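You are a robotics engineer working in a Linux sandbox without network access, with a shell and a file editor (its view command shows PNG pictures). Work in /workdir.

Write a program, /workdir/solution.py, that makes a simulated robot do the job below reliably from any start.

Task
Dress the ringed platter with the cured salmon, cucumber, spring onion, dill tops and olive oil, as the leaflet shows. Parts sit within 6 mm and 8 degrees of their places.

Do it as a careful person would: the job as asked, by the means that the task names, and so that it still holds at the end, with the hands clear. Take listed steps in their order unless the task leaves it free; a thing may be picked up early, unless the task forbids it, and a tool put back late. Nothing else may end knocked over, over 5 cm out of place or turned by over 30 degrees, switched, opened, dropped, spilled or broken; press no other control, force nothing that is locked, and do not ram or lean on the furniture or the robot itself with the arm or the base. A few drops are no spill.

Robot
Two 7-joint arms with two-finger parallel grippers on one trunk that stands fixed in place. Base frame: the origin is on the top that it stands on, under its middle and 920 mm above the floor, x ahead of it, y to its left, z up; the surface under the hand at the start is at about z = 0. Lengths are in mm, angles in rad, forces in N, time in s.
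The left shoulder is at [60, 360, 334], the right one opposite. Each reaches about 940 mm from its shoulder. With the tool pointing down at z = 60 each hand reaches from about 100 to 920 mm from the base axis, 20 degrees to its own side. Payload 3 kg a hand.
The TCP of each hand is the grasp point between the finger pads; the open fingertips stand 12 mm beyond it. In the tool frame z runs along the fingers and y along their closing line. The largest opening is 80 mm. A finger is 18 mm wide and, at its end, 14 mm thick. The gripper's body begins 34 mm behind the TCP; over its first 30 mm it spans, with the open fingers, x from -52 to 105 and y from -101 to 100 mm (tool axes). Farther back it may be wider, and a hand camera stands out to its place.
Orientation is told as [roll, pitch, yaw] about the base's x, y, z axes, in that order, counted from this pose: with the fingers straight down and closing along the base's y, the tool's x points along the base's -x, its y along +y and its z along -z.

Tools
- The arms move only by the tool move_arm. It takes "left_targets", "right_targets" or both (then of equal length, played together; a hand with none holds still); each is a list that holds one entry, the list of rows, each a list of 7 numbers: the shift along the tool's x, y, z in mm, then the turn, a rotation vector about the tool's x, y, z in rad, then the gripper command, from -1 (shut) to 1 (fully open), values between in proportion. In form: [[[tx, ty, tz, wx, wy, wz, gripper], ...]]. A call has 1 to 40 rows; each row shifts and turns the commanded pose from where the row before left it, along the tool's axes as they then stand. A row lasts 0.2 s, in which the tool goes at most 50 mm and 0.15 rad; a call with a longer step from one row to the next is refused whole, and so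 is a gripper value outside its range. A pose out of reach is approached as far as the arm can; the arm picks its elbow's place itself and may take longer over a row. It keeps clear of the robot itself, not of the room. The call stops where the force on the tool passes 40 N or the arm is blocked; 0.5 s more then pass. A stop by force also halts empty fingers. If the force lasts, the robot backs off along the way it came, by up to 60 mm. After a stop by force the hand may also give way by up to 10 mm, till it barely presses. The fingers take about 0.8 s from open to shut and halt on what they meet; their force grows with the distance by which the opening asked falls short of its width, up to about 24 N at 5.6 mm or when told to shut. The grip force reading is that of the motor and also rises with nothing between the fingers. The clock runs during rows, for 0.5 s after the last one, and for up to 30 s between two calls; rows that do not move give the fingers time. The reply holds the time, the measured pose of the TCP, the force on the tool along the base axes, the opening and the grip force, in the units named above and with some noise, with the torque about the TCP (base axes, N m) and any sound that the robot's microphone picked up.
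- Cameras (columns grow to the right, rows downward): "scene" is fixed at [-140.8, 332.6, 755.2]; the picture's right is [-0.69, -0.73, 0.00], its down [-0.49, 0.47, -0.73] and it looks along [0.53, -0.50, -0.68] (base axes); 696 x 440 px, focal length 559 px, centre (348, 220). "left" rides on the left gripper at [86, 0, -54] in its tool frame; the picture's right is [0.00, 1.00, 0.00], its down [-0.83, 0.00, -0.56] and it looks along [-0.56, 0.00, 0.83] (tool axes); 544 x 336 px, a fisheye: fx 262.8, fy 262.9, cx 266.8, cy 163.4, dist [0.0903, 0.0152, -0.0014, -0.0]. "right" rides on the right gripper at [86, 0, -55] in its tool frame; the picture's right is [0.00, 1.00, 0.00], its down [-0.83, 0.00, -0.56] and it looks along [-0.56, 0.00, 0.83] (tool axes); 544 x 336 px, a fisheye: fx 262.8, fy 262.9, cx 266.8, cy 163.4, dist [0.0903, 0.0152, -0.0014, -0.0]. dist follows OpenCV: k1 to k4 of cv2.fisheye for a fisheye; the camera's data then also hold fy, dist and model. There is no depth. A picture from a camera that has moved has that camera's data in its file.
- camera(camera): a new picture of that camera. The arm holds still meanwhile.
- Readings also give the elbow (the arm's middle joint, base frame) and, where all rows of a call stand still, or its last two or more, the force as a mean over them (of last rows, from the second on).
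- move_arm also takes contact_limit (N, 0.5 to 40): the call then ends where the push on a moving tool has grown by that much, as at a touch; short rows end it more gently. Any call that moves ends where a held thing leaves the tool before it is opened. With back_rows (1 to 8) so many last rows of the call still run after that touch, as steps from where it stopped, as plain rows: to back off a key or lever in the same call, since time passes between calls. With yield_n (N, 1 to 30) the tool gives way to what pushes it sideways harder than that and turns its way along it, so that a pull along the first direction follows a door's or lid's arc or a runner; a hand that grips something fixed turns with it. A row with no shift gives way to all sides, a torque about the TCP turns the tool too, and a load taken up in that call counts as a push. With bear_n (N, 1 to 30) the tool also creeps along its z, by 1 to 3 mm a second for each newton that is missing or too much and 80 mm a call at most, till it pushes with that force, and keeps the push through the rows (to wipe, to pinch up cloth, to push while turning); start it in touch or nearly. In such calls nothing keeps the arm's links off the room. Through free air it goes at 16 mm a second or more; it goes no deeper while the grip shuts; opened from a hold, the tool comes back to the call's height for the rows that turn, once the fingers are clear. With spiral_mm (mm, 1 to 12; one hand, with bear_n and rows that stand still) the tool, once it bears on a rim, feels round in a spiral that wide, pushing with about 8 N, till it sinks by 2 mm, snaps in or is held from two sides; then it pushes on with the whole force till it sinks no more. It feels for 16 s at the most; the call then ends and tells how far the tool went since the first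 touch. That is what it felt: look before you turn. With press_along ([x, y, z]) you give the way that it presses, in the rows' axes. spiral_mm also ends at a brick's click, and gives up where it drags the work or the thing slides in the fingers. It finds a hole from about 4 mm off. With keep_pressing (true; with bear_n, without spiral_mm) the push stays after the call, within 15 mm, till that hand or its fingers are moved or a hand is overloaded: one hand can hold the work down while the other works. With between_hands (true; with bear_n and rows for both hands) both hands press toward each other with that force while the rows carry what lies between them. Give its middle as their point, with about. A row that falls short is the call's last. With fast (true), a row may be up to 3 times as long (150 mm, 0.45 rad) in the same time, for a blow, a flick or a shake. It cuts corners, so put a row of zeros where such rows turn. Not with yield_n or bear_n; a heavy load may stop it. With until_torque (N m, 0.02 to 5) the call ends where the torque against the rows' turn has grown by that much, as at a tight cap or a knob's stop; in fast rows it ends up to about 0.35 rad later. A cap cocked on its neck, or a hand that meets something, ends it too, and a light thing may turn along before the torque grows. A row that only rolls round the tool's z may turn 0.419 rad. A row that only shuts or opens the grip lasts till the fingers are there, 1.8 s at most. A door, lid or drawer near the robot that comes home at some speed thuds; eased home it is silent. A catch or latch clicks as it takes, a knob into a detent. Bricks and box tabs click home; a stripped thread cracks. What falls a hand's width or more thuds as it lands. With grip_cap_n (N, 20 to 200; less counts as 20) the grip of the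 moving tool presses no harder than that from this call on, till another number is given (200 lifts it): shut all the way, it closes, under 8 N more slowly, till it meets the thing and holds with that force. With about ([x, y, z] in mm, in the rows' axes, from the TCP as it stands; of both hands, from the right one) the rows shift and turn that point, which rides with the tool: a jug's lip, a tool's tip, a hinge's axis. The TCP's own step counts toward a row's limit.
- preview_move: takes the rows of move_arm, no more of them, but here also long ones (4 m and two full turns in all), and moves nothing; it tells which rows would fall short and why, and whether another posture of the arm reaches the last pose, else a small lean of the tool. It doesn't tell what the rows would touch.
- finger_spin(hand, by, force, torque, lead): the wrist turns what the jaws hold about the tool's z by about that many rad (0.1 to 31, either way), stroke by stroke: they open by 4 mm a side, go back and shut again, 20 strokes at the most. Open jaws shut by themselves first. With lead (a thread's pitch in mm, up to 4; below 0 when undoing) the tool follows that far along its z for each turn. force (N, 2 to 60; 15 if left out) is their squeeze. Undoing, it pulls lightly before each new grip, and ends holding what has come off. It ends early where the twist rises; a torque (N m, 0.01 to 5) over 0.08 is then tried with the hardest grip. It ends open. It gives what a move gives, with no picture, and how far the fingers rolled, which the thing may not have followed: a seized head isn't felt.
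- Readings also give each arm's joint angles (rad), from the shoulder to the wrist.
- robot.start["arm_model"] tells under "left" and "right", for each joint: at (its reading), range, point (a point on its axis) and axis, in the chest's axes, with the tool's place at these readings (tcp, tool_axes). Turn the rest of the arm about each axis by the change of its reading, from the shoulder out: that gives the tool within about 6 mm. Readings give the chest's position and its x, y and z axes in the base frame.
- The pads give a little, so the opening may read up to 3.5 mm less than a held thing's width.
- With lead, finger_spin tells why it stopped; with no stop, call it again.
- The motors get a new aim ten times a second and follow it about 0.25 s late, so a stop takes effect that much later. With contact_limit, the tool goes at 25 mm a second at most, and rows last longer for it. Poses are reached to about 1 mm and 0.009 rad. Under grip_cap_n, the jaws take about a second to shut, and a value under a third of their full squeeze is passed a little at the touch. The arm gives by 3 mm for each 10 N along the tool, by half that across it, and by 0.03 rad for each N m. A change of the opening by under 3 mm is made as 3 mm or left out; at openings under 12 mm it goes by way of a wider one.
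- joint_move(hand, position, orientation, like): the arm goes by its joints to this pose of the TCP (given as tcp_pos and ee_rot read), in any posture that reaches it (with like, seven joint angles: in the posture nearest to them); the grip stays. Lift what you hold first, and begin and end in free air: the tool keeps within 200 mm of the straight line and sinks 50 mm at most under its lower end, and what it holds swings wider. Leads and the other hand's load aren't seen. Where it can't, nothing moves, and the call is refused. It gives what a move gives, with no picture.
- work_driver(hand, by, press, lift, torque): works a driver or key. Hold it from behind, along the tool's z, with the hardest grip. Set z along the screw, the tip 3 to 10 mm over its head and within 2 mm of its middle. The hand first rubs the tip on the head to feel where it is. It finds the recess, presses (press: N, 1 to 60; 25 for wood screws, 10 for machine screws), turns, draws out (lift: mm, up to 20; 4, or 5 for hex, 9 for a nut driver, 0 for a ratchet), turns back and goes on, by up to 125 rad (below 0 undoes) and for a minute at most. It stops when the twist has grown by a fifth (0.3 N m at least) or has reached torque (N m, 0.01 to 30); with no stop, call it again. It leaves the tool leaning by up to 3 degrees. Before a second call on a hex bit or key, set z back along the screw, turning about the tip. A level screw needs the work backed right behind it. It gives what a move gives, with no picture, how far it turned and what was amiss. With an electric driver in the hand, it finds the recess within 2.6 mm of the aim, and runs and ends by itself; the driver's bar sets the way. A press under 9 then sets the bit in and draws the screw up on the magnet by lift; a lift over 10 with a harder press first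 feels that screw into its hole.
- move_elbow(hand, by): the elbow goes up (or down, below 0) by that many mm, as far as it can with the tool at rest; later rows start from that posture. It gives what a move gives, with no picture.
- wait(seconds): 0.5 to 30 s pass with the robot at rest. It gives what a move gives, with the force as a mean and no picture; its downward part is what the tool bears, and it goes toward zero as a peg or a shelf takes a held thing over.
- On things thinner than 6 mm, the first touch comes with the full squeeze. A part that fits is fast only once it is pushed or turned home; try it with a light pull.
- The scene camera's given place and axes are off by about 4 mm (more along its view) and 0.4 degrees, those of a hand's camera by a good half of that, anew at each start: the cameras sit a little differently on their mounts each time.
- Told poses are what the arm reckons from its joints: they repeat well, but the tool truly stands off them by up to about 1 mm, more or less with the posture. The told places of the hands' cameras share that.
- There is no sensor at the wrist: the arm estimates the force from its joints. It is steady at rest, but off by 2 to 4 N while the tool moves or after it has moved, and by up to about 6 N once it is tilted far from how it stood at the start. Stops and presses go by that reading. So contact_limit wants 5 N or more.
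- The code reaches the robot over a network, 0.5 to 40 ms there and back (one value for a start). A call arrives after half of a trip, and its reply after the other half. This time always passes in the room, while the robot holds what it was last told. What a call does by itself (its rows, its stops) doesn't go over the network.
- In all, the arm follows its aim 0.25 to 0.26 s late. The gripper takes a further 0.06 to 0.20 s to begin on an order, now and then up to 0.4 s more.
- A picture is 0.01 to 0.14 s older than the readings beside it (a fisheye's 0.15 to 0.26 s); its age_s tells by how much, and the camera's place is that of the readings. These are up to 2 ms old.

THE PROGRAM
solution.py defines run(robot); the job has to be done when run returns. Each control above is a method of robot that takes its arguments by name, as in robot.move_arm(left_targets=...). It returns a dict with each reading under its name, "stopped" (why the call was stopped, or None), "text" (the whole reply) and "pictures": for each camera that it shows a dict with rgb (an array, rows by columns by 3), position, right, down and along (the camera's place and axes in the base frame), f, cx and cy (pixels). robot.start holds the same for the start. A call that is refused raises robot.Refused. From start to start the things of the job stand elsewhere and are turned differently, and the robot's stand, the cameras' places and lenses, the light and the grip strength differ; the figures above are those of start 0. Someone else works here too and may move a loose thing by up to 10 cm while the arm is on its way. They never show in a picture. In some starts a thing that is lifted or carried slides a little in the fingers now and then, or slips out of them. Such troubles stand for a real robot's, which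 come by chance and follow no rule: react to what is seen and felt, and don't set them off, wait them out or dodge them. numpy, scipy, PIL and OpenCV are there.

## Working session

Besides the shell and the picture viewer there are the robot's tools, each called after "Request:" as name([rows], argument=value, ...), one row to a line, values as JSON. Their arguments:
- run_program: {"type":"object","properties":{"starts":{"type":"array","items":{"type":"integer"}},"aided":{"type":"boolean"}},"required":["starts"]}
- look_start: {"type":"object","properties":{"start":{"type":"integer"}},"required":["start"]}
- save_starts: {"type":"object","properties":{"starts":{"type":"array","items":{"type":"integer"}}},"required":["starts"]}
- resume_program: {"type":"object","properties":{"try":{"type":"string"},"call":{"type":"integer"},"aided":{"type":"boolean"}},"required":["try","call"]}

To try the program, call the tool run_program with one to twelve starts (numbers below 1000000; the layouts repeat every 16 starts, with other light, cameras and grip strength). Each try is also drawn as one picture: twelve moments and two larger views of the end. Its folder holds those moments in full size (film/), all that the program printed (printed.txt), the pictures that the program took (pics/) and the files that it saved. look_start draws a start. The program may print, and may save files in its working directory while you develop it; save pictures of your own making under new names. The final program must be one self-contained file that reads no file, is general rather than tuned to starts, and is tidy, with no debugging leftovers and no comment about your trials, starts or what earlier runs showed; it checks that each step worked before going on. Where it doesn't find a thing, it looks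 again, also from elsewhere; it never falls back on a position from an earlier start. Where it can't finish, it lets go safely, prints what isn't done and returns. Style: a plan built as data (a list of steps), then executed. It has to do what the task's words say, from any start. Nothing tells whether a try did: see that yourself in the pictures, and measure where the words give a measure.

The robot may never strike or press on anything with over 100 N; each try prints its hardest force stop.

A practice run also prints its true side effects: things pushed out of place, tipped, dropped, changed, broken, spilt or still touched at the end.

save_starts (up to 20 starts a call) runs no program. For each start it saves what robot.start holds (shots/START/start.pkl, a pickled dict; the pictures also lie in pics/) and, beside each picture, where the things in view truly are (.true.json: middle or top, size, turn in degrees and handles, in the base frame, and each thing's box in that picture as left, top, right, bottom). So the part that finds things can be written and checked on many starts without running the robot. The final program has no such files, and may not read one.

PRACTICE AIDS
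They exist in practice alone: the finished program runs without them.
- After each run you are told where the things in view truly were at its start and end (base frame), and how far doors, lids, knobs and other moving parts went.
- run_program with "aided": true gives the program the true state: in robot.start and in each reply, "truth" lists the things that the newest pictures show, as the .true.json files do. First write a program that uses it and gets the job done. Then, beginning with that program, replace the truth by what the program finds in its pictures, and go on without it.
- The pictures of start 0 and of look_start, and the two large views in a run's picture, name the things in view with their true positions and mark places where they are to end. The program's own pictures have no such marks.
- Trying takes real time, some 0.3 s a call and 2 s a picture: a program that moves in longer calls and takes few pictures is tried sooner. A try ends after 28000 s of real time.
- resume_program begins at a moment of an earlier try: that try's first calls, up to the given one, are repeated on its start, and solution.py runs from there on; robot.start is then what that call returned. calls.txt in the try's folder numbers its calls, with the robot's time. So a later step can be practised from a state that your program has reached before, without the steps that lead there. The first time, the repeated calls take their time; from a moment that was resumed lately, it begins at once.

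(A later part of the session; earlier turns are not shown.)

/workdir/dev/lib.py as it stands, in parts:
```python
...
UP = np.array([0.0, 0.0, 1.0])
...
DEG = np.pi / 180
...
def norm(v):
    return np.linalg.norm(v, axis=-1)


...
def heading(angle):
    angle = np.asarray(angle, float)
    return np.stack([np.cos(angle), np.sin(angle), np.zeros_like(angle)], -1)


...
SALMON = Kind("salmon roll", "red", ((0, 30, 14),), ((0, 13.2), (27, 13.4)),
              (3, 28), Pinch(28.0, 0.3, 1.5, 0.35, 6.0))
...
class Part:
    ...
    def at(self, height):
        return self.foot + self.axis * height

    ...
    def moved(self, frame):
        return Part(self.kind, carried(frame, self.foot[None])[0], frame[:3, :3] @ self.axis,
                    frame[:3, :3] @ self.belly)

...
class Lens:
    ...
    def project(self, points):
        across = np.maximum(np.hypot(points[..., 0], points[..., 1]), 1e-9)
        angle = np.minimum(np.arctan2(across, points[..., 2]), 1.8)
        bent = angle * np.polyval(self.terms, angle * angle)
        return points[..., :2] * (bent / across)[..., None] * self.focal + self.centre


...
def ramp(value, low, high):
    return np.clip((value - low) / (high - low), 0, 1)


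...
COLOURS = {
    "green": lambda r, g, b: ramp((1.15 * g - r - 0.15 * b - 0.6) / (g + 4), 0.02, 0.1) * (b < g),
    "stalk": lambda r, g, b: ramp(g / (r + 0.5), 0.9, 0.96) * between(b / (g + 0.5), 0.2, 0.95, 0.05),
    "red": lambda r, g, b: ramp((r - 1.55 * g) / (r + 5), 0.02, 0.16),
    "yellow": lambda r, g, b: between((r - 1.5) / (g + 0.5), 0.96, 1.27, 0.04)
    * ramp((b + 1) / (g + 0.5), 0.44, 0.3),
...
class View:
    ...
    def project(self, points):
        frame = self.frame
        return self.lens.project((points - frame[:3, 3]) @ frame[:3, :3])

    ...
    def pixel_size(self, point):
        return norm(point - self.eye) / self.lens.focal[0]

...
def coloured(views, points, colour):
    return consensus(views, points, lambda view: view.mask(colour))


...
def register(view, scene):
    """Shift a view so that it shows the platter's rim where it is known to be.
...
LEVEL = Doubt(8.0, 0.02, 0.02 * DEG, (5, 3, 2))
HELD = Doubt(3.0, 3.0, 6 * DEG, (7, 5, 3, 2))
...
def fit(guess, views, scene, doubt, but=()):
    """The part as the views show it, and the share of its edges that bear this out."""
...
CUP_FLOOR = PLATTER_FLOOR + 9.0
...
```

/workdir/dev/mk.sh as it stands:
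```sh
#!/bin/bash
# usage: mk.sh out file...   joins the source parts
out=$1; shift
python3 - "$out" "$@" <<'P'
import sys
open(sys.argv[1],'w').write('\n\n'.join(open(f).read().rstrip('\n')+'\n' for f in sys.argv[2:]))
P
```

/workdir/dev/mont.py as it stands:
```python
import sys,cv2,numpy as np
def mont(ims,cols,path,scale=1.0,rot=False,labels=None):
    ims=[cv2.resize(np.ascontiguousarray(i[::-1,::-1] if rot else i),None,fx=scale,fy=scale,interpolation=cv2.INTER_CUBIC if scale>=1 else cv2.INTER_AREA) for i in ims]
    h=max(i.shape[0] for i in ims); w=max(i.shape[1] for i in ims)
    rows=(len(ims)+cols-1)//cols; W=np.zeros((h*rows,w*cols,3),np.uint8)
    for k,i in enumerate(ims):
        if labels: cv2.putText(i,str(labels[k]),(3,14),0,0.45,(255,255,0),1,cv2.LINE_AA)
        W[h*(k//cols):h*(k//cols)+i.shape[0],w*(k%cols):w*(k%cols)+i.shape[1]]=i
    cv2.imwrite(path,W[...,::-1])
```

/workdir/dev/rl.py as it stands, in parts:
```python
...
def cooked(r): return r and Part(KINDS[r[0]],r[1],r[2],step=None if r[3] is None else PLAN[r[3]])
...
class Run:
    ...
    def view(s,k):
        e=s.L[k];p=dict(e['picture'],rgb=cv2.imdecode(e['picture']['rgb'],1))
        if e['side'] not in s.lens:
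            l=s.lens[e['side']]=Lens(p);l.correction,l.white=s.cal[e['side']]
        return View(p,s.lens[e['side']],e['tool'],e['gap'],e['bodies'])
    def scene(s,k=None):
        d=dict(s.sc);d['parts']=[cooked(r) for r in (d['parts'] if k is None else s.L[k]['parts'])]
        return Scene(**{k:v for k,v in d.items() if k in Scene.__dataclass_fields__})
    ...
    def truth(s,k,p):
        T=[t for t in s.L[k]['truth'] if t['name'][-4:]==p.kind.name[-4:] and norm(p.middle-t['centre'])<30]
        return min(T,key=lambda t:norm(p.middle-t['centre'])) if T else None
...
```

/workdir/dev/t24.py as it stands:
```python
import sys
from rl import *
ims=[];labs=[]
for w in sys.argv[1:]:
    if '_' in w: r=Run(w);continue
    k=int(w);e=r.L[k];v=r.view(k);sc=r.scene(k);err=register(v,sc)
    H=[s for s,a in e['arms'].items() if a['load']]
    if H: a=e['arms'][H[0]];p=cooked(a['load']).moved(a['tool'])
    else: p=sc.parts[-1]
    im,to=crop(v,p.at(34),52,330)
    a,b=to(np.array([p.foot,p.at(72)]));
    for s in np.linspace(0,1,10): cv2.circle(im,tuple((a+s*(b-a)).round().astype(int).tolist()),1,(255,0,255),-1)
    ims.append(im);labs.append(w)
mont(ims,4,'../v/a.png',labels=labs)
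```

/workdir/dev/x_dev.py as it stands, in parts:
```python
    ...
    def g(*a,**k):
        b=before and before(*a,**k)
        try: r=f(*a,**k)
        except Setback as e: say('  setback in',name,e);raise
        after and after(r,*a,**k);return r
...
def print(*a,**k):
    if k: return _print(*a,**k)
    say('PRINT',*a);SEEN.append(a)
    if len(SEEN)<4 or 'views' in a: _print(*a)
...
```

```bash
cd /workdir/dev; sed -n 52,72p ../runs/057_start157/dev.txt | cut -c1-200; grep -h -B6 -A3 "passed its limit" ../runs/05[0-9]*/dev.txt | cut -c1-170 | head -70
```

```text
   446 v81 plan right Seat cost 0.0 lean 0 axis 0 h 21 off 0 w 46.0
   458 v82  fit take moved [-1.4 -1.2 -0. ] 0 deg a0.74  cup [238.3 106.4  21. ] t0 | err [-0.7 -0.6 -0. ] T0
   464 v82 squeeze ask 43.0 gap 44.2 F 5.8
   476 v84  fit measure_load moved [-0.6  1.   0.2] 0 deg a0.80  cup [ 314.1 -176.6   77.9] t0 | err [-1.9  0.4  0.9] T0 [0.  0.  0.7] [-0.  -0.3  0.2]
   482 v86  fit measure_load moved [-0.6  0.6 -0.1] 0 deg a0.71  cup [ 314.6 -178.3   32.7] t0 | err [-1.4 -0.3  0.7] T0 [0.1 0.  0.8] [-0.  -0.4  0.1]
   493 v88  fit measure_seated moved [-0.1  1.   0. ] 0 deg a0.78  cup [ 315.2 -177.6   22.2] t0 | err [-0.8  0.4  0.2] T0 [0.3 0.3 0.5] [ 0.  -0.3  0.2]
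   493 v88 == the cucumber curl on ring 2
   511 v91 inspect curl [393.5  53.4  13.5] t0 | err [-0.5  0.4 -0.5] T0 n 16
   511 v91 plan right Seat cost 0.3 lean 0 axis 0 h 20 off 0 w 44.5
   518 v92  fit take moved [-0.2  0.4  0. ] 0 deg a0.95 curl [393.3  53.8  13.5] t0 | err [-0.7  0.8 -0.5] T0
   526 v92   STOP move_arm row 1 (right hand): the force on the tool passed its limit at 40
   526 v92 squeeze ask 40.7 gap 42.2 F 16.4
   540 v94  fit measure_load moved [-0.8  0.4  0.5] 0 deg a0.70 curl [383.2 -60.6  79.3] t0 | err [-0.8  0.4  1.3] T0 [-0.1  0.   0.8] [ 0.6 -0.6  0.1]
   543 v94 move short [-0.9  0.4  0.1] F 11.2
   545 v96  fit measure_load moved [-0.6  0.6  0.7] 0 deg a0.85 curl [382.7 -60.4  33.7] t0 | err [-1.3  0.6  0.7] T0 [ 0.  -0.1  0.5] [ 0.7 -0.6  0.1]
   555 v98  fit measure_seated moved [-0.6  0.9  0. ] 0 deg a0.70 curl [383.6 -60.2  22.8] t0 | err [-1.4  0.8 -0.2] T0 [0.2 0.3 0.8] [ 0.7 -0.6  0.1]
   555 v98 == the cucumber curl on ring 4
   572 v101 inspect curl [319.   42.8  17.7] t15 | err [-1.  -0.2 -0.3] T14 n 16
   572 v101 plan right Seat cost 0.5 lean 3 axis -12 h 23 off 0 w 44.5
   580 v102  fit take moved [-0.6  0.2  0. ] 0 deg a0.79 curl [318.4  43.   17.7] t15 | err [-1.6  0.  -0.3] T14
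   587 v102 move short [-0.5  0.6 -0.7] F 0.1
  1508 v253 squeeze ask 29.3 gap 29.0 F 0.0
  1510 v253 squeeze ask 28.3 gap 27.9 F 0.1
  1512 v253 squeeze ask 27.2 gap 27.3 F 0.4
  1514 v253 squeeze ask 26.6 gap 26.9 F 2.1
  1516 v253 squeeze ask 26.2 gap 26.5 F 3.6
  1524 v253   STOP move_arm row 8 (right hand): the force on the tool changed by as much as 
  1525 v253   STOP move_arm row 4 (right hand): the force on the tool passed its limit at 45
  1526 v253   STOP move_arm row 1 (right hand): the force on the tool changed by as much as 
  1526 v253 move short [-0.8  1.8 22.3] F 2.4
  1526 v253 release right side -150 gap 26.5 stem y 0.4 belly -144 spin []
  1526 v253   STOP move_arm row 1 (right hand): the force on the tool passed its limit at 40
  1547 v256 GONE  top [239.3  13.7  41. ] t78 inspect
  1547 v256 inspect None None n 15
  1558 v259 inspect  top [241.7  11.8  16.4] t78 | err [-0.3 -0.2  2.4] T78 n 15
--
  1326 v190 squeeze ask 31.8 gap 31.4 F 0.0
  1328 v190 squeeze ask 31.2 gap 31.4 F 0.1
  1330 v190 squeeze ask 30.7 gap 30.9 F 1.2
  1332 v190 squeeze ask 30.3 gap 30.5 F 1.8
  1334 v190 squeeze ask 29.9 gap 30.4 F 2.6
  1337 v190 move short [ 0.7 -0.8  0.2] F 2.1
  1353 v190   STOP joint_move ght hand): the force on the tool passed its limit at 58 N (the r
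  1353 v190   setback in travel the left arm stopped (right hand): the force on the tool passed its limit at 58 N (the readings are from after the stop); the commanded po
  1357 v192  fit measure_load moved [ 0.2 -0.6 -0.2] 1 deg a0.84  top [ 316.2 -264.   108.4] t1 | err [ 2.2 -0.   0.4] T2 [-0.1  0.7  0.5] [ 0.7 -0.1 -0.2]
  1362 v194  fit measure_load moved [ 0.1 -0.2  0.7] 2 deg a0.84  top [ 318.7 -259.5   92.2] t2 | err [2.7 0.5 1.2] T1 [-0.1  1.1  0.5] [ 0.7 -0.  -0.2]
  1366 v196  fit measure_load moved [-1.  -0.2  0. ] 2 deg a0.85  top [ 317.9 -261.    78.1] t2 | err [1.9 0.  2.1] T1 [0.2 1.  0.5] [ 0.7  0.  -0.1]
--
   482 v86  fit measure_load moved [-0.6  0.6 -0.1] 0 deg a0.71  cup [ 314.6 -178.3   32.7] t0 | err [-1.4 -0.3  0.7] T0 [0.1 0.  0.8] [-0.  -0.4  0.1]
   493 v88  fit measure_seated moved [-0.1  1.   0. ] 0 deg a0.78  cup [ 315.2 -177.6   22.2] t0 | err [-0.8  0.4  0.2] T0 [0.3 0.3 0.5] [ 0.  -0.3  0.2]
   493 v88 == the cucumber curl on ring 2
   511 v91 inspect curl [393.5  53.4  13.5] t0 | err [-0.5  0.4 -0.5] T0 n 16
   511 v91 plan right Seat cost 0.3 lean 0 axis 0 h 20 off 0 w 44.5
   518 v92  fit take moved [-0.2  0.4  0. ] 0 deg a0.95 curl [393.3  53.8  13.5] t0 | err [-0.7  0.8 -0.5] T0
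   526 v92   STOP move_arm row 1 (right hand): the force on the tool passed its limit at 40
   526 v92 squeeze ask 40.7 gap 42.2 F 16.4
   540 v94  fit measure_load moved [-0.8  0.4  0.5] 0 deg a0.70 curl [383.2 -60.6  79.3] t0 | err [-0.8  0.4  1.3] T0 [-0.1  0.   0.8] [ 0.6 -0.6  0.1]
   543 v94 move short [-0.9  0.4  0.1] F 11.2
```

```bash
cd /workdir/dev; export OMP_NUM_THREADS=1; ./mk.sh lib.py src/*.py; python3 -c "
from rl import *
r=Run('057_start154')
for k in range(218,257): print(k,r.L[k]['side'],r.L[k]['tag'])
"; python3 t24.py 057_start154 221 223 224 226 243 245 246 248 250 251 252 253
```

```text
218 left ['find', 'inspect', 'views_of']
219 left ['find', 'inspect', 'views_of']
220 right ['attempt', 'fetch', 'take']
221 right ['deliver', 'show_load', 'platter_views']
222 left ['deliver', 'show_load', 'platter_views']
223 right ['deliver', 'plant', 'platter_views']
224 right ['deliver', 'plant', 'platter_views']
225 right ['deliver', 'plant', 'check_unshifted']
226 right ['deliver', 'plant', 'check_unshifted']
227 right ['deliver', 'plant', 'check_unshifted']
228 right ['vf', 'verify', 'platter_views']
229 right ['verify', 'views_round', 'views_of']
230 right ['verify', 'views_round', 'views_of']
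231 right ['verify', 'views_round', 'views_of']
232 right ['centre_on_hole', 'views_round', 'views_of']
233 right ['centre_on_hole', 'views_round', 'views_of']
234 right ['centre_on_hole', 'views_round', 'views_of']
235 left ['find', 'inspect', 'views_of']
236 left ['find', 'inspect', 'views_of']
237 left ['find', 'inspect', 'views_of']
238 left ['attempt', 'fetch', 'take']
239 left ['find', 'inspect', 'views_of']
240 left ['find', 'inspect', 'views_of']
241 left ['find', 'inspect', 'views_of']
242 left ['attempt', 'fetch', 'take']
243 left ['deliver', 'show_load', 'platter_views']
244 right ['deliver', 'show_load', 'platter_views']
245 left ['deliver', 'plant', 'platter_views']
246 left ['deliver', 'plant', 'platter_views']
247 left ['deliver', 'plant', 'check_unshifted']
248 left ['deliver', 'plant', 'check_unshifted']
249 left ['deliver', 'plant', 'check_unshifted']
250 left ['vf', 'verify', 'platter_views']
251 right ['verify', 'views_round', 'views_of']
252 right ['verify', 'views_round', 'views_of']
253 right ['verify', 'views_round', 'views_of']
254 right ['look_over_platter', 'views_round', 'views_of']
255 right ['look_over_platter', 'views_round', 'views_of']
256 right ['look_over_platter', 'views_round', 'views_of']
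```

View /workdir/v/a.png

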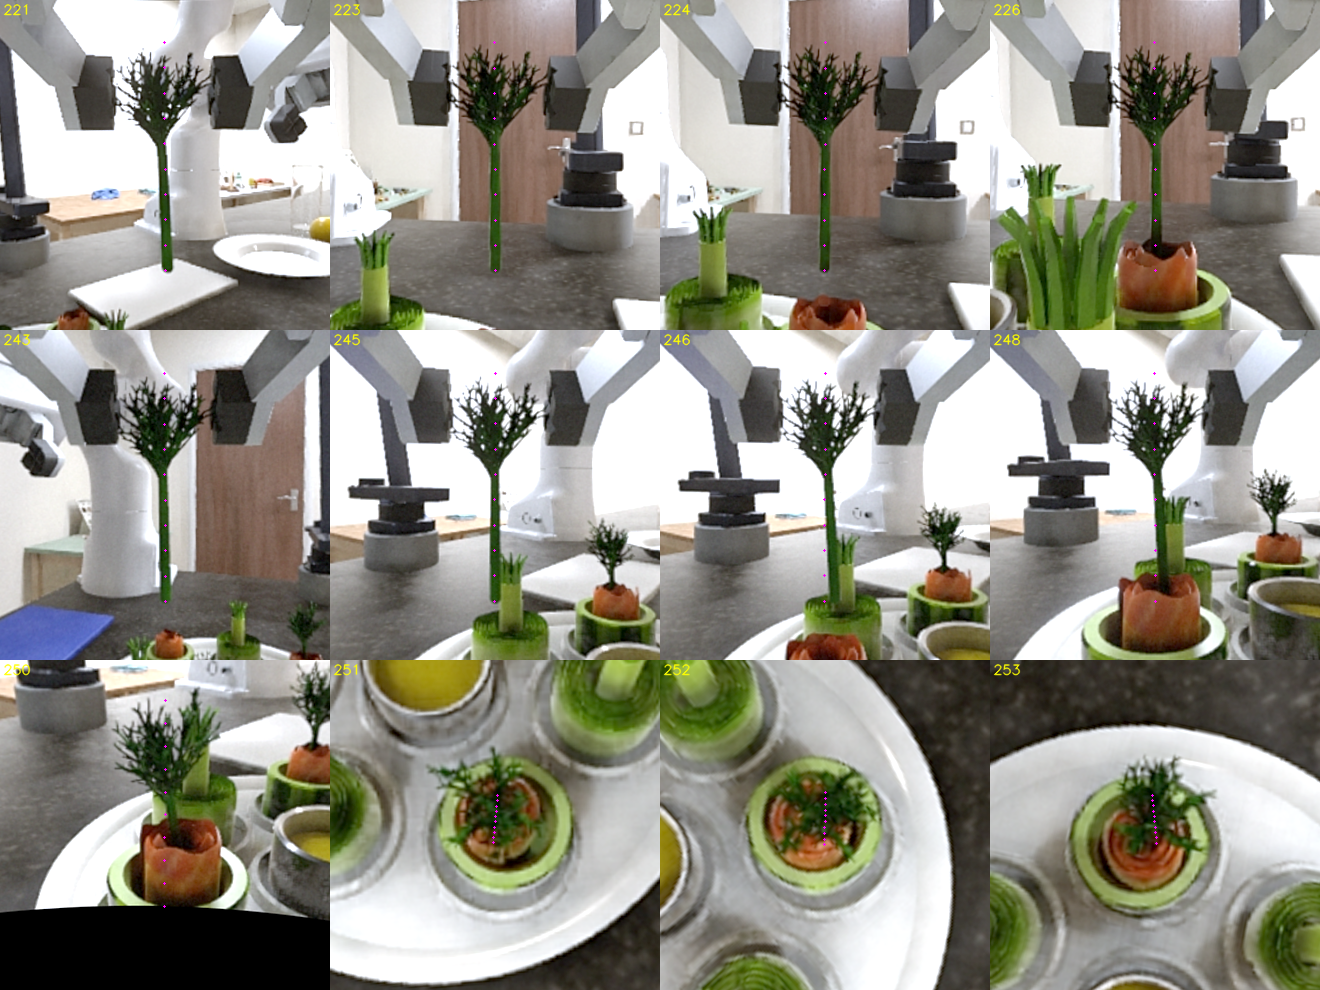

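```bash
cd /workdir/dev; export OMP_NUM_THREADS=1; cat > t56.py <<'E'
import sys
from rl import *
for d in sorted(glob.glob(f'/workdir/runs/{sys.argv[1]}_start*/')):
    name=d.split('/')[-2];r=Run(name);line=''
    for k,e in enumerate(r.L):
        a=e['arms'][e['side']]
        if not a['load'] or 'dill' not in a['load'][0]: continue
        if not({'show_load','plant'}&set(e['tag'])): continue
        if 'show_load' in e['tag']: line+=f'\n{name[-3:]} {k}:'
        v=r.view(k);sc=r.scene(k);g=cooked(a['load']).moved(a['tool'])
        h,ag=fit(g,[v],sc,HELD)
        o=[]
        for z in (0,38):
            s=v.project(np.array([g.at(z),h.at(z)]));o.append((s[1]-s[0])*v.pixel_size(g.at(z)))
        t=r.truth(k,g)
        line+=f' [{o[0][0]:.1f},{o[0][1]:.1f} {o[1][0]:.1f} a{ag*10:.0f} T{t and t["tilt"]}]'
    print(line,end='')
E
python3 t56.py 057
```

```text
152 184: [0.4,-0.3 0.8 a9 T1] [-0.5,-1.0 0.1 a9 T1] [-0.1,-1.3 0.2 a9 T1] [-0.3,1.6 -0.0 a8 T1] [-1.0,0.4 0.1 a8 T1] [0.0,0.0 0.0 a0 T1]
152 206: [-6.5,0.5 -1.7 a9 T8] [-0.1,-0.6 0.1 a9 T0] [-0.4,-2.2 -0.3 a9 T0] [-0.2,0.0 -0.0 a9 T1] [-0.1,0.8 0.1 a9 T1] [-0.1,0.2 0.5 a8 T1]
152 224: [-7.2,0.7 -1.8 a9 T8]
152 225: [-7.3,1.0 -2.0 a9 T8] [0.0,-0.4 -0.1 a9 T0] [-0.0,-0.3 -0.1 a9 T0] [-0.2,0.1 -0.2 a9 T1] [-0.1,0.4 0.1 a9 T0] [0.0,0.0 0.0 a0 T1]
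153 177: [-21.2,4.2 -7.7 a9 T22] [0.0,0.4 -0.1 a9 T2] [-0.3,0.5 0.4 a9 T1] [-0.4,0.5 0.5 a9 T2] [-0.8,0.5 0.1 a9 T1] [0.0,0.0 0.0 a0 T2]
153 195: [0.1,0.1 0.7 a9 T1] [-0.1,-0.1 -0.2 a9 T0] [-0.4,-0.3 -0.4 a9 T1] [-0.1,0.2 -0.1 a9 T0] [0.5,0.6 -0.0 a9 T0] [0.0,0.0 0.0 a0 T1]
153 213: [-0.6,0.7 0.4 a8 T2] [-0.2,-0.0 -0.0 a9 T0] [-0.5,-0.0 -0.3 a9 T1] [-0.2,1.5 -0.1 a9 T1] [-0.8,0.4 -0.2 a8 T0] [0.0,0.0 0.0 a0 T1]
154 203: [-0.4,0.2 0.8 a8 T2] [0.1,0.7 0.1 a9 T1] [-0.1,0.7 -0.1 a9 T1] [-0.2,0.6 -0.2 a9 T1] [-0.2,0.5 -0.0 a9 T1] [-0.2,0.1 -0.2 a6 T1]
154 221: [-1.2,-0.1 0.4 a9 T3] [-0.0,-0.2 0.1 a9 T0] [0.0,-0.0 0.1 a9 T0] [-0.1,0.5 -0.1 a9 T0] [0.3,0.3 -0.1 a9 T0] [0.0,0.0 0.0 a0 T0]
154 243: [0.2,0.1 0.8 a9 T1] [-0.3,0.0 0.3 a9 T0] [-3.2,0.5 -1.0 a9 T3] [-3.7,0.4 -1.3 a9 T3] [-3.3,0.3 -1.1 a9 T4] [0.0,0.0 0.0 a0 T3]
155 176: [0.4,-0.5 0.8 a9 T0] [0.1,-0.6 0.1 a9 T0] [0.1,1.1 0.0 a9 T0] [0.0,0.6 -0.1 a9 T0] [-0.1,0.5 -0.0 a8 T0] [0.0,0.0 0.0 a0 T0]
155 198: [-0.1,-0.5 0.4 a9 T1] [-0.1,-0.4 0.1 a9 T1] [0.3,-0.4 0.5 a9 T1] [0.2,1.4 0.5 a9 T1] [-0.1,0.8 0.1 a8 T1] [0.0,0.0 0.0 a0 T1]
155 216: [0.1,1.2 0.4 a9 T1] [-0.2,1.4 0.0 a9 T1] [-0.3,0.8 0.1 a9 T1] [-0.8,0.5 0.0 a9 T1] [-0.8,0.3 0.2 a9 T1] [0.0,0.0 0.0 a0 T1]
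156 179: [0.5,-1.1 1.1 a9 T1] [-0.7,0.1 -0.1 a9 T1] [-0.5,0.5 -0.1 a9 T1] [-0.8,5.1 -0.2 a9 T1] [-1.4,0.4 -0.4 a8 T1] [-1.8,0.2 -0.9 a7 T0]
156 197: [0.7,-0.9 1.0 a10 T1] [-0.0,0.2 0.1 a9 T0] [-0.1,0.7 -0.1 a9 T1] [-0.1,0.8 -0.1 a9 T0] [-0.3,0.9 -0.1 a9 T0] [-0.2,0.2 -0.1 a8 T1]
156 215: [-0.5,-1.6 0.1 a8 T1] [0.2,-0.3 0.4 a9 T1] [0.3,-0.4 0.5 a9 T1] [0.1,-0.0 0.4 a9 T0] [0.4,0.7 0.7 a9 T1] [0.6,0.2 0.7 a7 T1]
157 197: [0.5,0.2 0.7 a8 T1] [-0.2,0.9 -0.0 a8 T2] [-0.1,0.8 0.1 a8 T2] [0.3,0.7 -0.0 a8 T2] [-0.4,0.4 -0.1 a8 T2] [0.0,0.0 0.0 a0 T2]
157 215: [-0.6,1.6 0.8 a9 T2] [-0.5,-0.2 -0.3 a9 T2] [-0.3,-1.2 -0.1 a9 T2] [-0.4,-0.2 -0.3 a9 T2] [-0.5,0.7 -0.2 a9 T2] [-0.4,0.2 -0.2 a8 T2]
157 233: [-1.6,-0.1 0.3 a8 T3] [0.4,0.9 -0.1 a9 T2] [0.2,1.0 -0.3 a9 T2] [0.2,2.6 -0.2 a9 T2] [-0.4,0.8 -0.2 a8 T3] [0.1,0.1 0.1 a4 T3]
158 192: [0.0,-0.2 0.7 a9 T2] [-0.3,0.6 0.3 a9 T1] [-0.2,0.6 0.2 a9 T1] [-0.3,0.5 0.1 a9 T1] [-0.1,0.4 0.2 a9 T1] [-0.1,0.1 0.1 a8 T1]
158 210: [0.2,0.5 0.5 a9 T1] [0.2,-0.4 0.1 a9 T0] [0.1,-0.5 0.0 a9 T0] [-0.3,2.1 -0.3 a9 T0] [0.7,0.4 -0.1 a8 T0] [0.0,0.0 0.0 a0 T0]
158 232: [0.5,0.4 0.9 a9 T1] [-0.5,0.5 -0.1 a9 T1] [-0.7,0.3 -0.2 a9 T1] [-0.6,0.2 -0.2 a9 T1] [-0.1,0.0 -0.3 a10 T1] [0.0,0.0 0.0 a0 T1]
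159 165: [-0.1,-0.4 0.2 a9 T1] [0.5,0.7 0.3 a9 T1] [0.4,0.8 0.4 a9 T1] [0.1,0.7 0.3 a9 T1] [-0.2,0.6 0.2 a9 T0] [-0.0,0.1 0.2 a6 T0]
159 183: [-0.4,-0.7 0.5 a9 T1] [0.0,-0.5 -0.1 a9 T1] [0.1,-0.6 0.0 a9 T1] [-0.1,0.4 -0.0 a9 T1] [0.1,0.7 0.1 a9 T1] [-0.1,0.1 -0.1 a6 T1]
159 205: [-0.7,-0.4 0.1 a8 T1] [0.4,0.5 0.3 a9 T1] [-0.1,0.4 -0.1 a9 T1] [0.2,0.2 0.2 a8 T1] [0.0,0.0 0.0 a0 T1] [0.0,0.0 0.0 a0 T1]
160 203: [-0.1,0.2 0.6 a9 T2] [-0.5,0.3 0.2 a9 T1] [-0.7,0.2 0.1 a9 T1] [-0.4,-0.1 -0.2 a9 T1] [0.0,0.0 0.0 a0 T0] [0.0,0.0 0.0 a0 T0]
160 225: [-1.1,-0.3 0.3 a9 T2] [-0.1,0.2 -0.0 a9 T1] [-0.0,0.2 0.0 a9 T0] [-0.1,1.4 -0.0 a9 T0] [-0.2,0.7 -0.1 a9 T0] [0.0,0.0 0.0 a0 T0]
160 243: [-0.1,0.2 0.7 a8 T1] [-0.3,0.1 -0.1 a9 T2] [-0.7,0.4 -0.6 a9 T2] [-0.5,1.6 -0.2 a9 T2] [-0.2,0.5 0.1 a8 T2] [0.0,0.0 0.0 a0 T2]
161 165: [0.3,0.2 0.5 a8 T1] [0.0,0.6 0.1 a9 T1] [0.1,0.7 0.1 a9 T1] [-0.1,0.6 -0.2 a9 T1] [0.5,0.5 0.4 a8 T1] [0.4,0.1 0.4 a4 T1]
161 183: [-0.1,0.6 0.6 a9 T2] [-0.2,-0.5 -0.1 a9 T0] [-0.1,-1.0 -0.1 a9 T0] [-0.1,-0.1 -0.1 a9 T0] [-0.3,0.8 -0.2 a9 T0] [-0.2,0.2 -0.0 a8 T0]
161 201: [-0.0,-0.3 0.5 a9 T1] [0.2,0.3 0.1 a9 T1] [0.1,0.4 0.1 a9 T1] [0.1,0.6 0.1 a9 T1] [-0.1,0.7 0.2 a9 T1] [-0.3,0.1 -0.1 a7 T2]
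162 175: [0.1,0.6 1.0 a9 T1] [-0.1,0.8 -0.0 a9 T1] [-0.2,0.7 0.1 a9 T1] [-0.2,0.5 0.0 a9 T1] [-0.4,0.5 0.0 a9 T0] [-0.2,0.2 0.1 a8 T1]
162 197: [-0.6,-0.4 0.5 a9 T2] [0.3,-0.3 0.3 a9 T0] [-0.1,-0.3 0.0 a9 T0] [-0.2,-0.1 -0.1 a9 T0] [-0.2,0.9 0.1 a9 T1] [0.0,0.0 0.0 a0 T1]
162 219: [0.7,-0.9 1.2 a9 T2] [-0.2,0.0 0.1 a9 T2] [-0.5,0.4 -0.1 a9 T2] [-0.4,0.3 0.1 a9 T2] [-0.8,0.1 -0.4 a9 T2] [0.0,0.0 0.0 a0 T2]
167 210: [-0.3,0.5 0.8 a8 T2] [-0.1,0.8 -0.0 a9 T1] [-0.0,0.7 0.2 a8 T1] [0.1,0.0 0.3 a8 T1] [-0.2,0.4 0.1 a8 T1] [0.0,0.0 0.0 a0 T1]
167 228: [3.0,-0.3 0.5 a10 T4] [0.1,0.6 0.1 a10 T1] [-0.3,0.7 -0.2 a10 T1] [-0.6,0.6 -0.2 a10 T1] [-0.0,0.4 0.2 a10 T1] [-0.1,0.2 -0.3 a9 T1]
167 246: [0.1,-0.3 0.9 a9 T1]
167 249: [-5.8,0.8 -2.1 a9 T6] [0.4,-0.5 0.1 a9 T2] [0.1,0.4 0.3 a9 T2] [0.2,0.2 0.2 a9 T2] [-0.1,0.2 -0.0 a8 T2] [0.0,0.0 0.0 a0 T2]
```

```bash
cd /workdir/dev; export OMP_NUM_THREADS=1; cat > t57.py <<'E'
import sys
from rl import *
COLOURS['leaf']=lambda r,g,b: ramp(g/(r+2),1.15,1.4)*ramp(g,60,45)*(b<g)
rows=[];ims=[];labs=[]
for d in sorted(glob.glob(f'/workdir/runs/{sys.argv[1]}_start*/')):
    name=d.split('/')[-2];r=Run(name)
    K=[k for k,e in enumerate(r.L) if e['tag'][:2]==['verify','views_round'] and e['step']>=13]
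    for k in K[::3]:
        sc=r.scene(k);vs=[r.view(k+i) for i in range(3)];[register(v,sc) for v in vs]
        p=sc.parts[-1];roll=min((q for q in sc.parts if q.kind is SALMON),key=lambda q:norm(q.foot-p.foot))
        f,ag=fit(roll,vs,sc,LEVEL,[roll,p])
        t=r.truth(k,p);ts=r.truth(k,roll)
        g=np.stack(np.mgrid[-27:27.1:.5,-27:27.1:.5,0:1],-1)[:,:,0]
        pts=f.foot*[1,1,0]+UP*(CUP_FLOOR+58)+g
        m=coloured(vs,pts,'leaf')*(norm(g)<27)
        c=(g*m[...,None]).sum((0,1))/m.sum()
        b=heading((t['yaw']-30)*DEG);F=np.array([b,np.cross(UP,b)])
        rows.append((t['tilt'],name[-3:],k,F@c,m.sum()/4,F@(np.array(t['centre'])-ts['centre']),(f.middle-ts['centre'])[:2],ag))
        ims.append(np.dstack([cv2.resize(m*255,(160,160))]*3).astype(np.uint8));labs.append(f"{name[-3:]} T{t['tilt']}")
for x in sorted(rows,key=lambda x:x[0]): print(*x[:4],round(x[4]),x[5],x[6],round(x[7],2))
mont(ims,9,'../v/a.png',labels=labs)
E
python3 t57.py 057
```

```text
1 152 233 [1.8 4.7] 112 [ 5.  -0.8] [-1.5  0.7] 0.27
1 154 229 [3.1 0.3] 128 [4.1 0.2] [ 0.7 -2.3] 0.26
1 156 187 [2.1 1. ] 134 [5.1 0.1] [-0.7 -3.1] 0.31
1 157 223 [1.5 2.6] 127 [4.5 0.4] [-0.8 -1.2] 0.25
1 167 236 [1.5 3.8] 143 [ 4.9 -0.8] [-1.1 -0.8] 0.2
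2 152 192 [-0.6  4.5] 132 [4.1 0.4] [-1.8 -0. ] 0.38
2 156 205 [1.1 0.9] 105 [5.1 0.2] [-1.1 -3. ] 0.31
2 156 223 [-0.2  1.6] 129 [ 4.4 -0.5] [-2.1  0.8] 0.3
2 157 205 [1.9 1.3] 162 [4.5 0.3] [-1.6 -0.1] 0.31
2 158 240 [ 4.6 -0.4] 101 [4.2 0.4] [-0.1 -2.3] 0.32
2 160 211 [1.9 2.8] 127 [ 5. -0.] [ 0.  -1.2] 0.34
2 160 233 [2.2 0.1] 135 [5. 1.] [-0.2 -2.3] 0.28
2 161 191 [1.4 5.1] 131 [5.1 0.1] [-0.8  0.9] 0.25
2 162 205 [-0.5  3.2] 116 [4.1 0.4] [-1.1 -1.1] 0.38
2 167 218 [2.1 0.3] 159 [ 5.  -0.6] [-0.8  1.1] 0.23
3 153 185 [1.5 1.8] 150 [3.5 1. ] [-0.7 -1.2] 0.21
3 153 203 [0.8 5.4] 117 [4.3 1.3] [-1.7 -1. ] 0.32
3 157 241 [2.8 0.9] 144 [5.1 0.7] [-1.1  0. ] 0.25
3 158 200 [3.4 2.5] 112 [3.9 1.2] [ 0.5 -2.3] 0.32
3 159 191 [4.  1.3] 120 [5.1 0. ] [ 1.2 -1.8] 0.3
3 159 213 [ 2.3 -1.6] 177 [ 5.3 -0.8] [-1.6  0.7] 0.22
3 160 251 [3.6 3.5] 87 [ 5.1 -0.1] [ 0.6 -0.2] 0.33
3 161 173 [4.7 1.7] 167 [ 5.  -0.6] [0.1 0.2] 0.29
3 161 209 [0.8 2.6] 150 [5.  0.8] [-2.   0.3] 0.3
3 162 183 [2.1 1. ] 160 [4.1 0.4] [-0.5 -1.9] 0.3
3 162 227 [ 4.5 -3.1] 197 [ 6.4 -0.1] [-1.9 -1.7] 0.23
4 152 214 [3.  5.5] 104 [ 5.4 -0.3] [-2.3  0.3] 0.21
4 153 221 [5.2 1.5] 101 [ 5.3 -1.1] [-0.5 -0.8] 0.32
4 155 184 [4.2 3. ] 103 [5.4 0.3] [ 1.9 -0.5] 0.31
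4 155 206 [3.  1.4] 110 [6.1 0. ] [-0.6 -2.5] 0.3
4 155 224 [5.8 2. ] 89 [ 5.  -0.3] [ 1.3 -1.5] 0.34
4 158 218 [2.1 4.1] 85 [5.1 0.2] [-0.9 -0.6] 0.31
5 154 211 [0.9 4.9] 169 [3.9 1.5] [-1.1 -0. ] 0.29
6 159 173 [3.8 1. ] 137 [ 5.8 -0.1] [-1.3 -0.7] 0.27
6 167 257 [ 5.8 -4.4] 213 [ 5.8 -0.4] [-1.9 -1.1] 0.28
8 154 251 [-0.   5.3] 160 [4.1 1.8] [-1.9  1.7] 0.25
```

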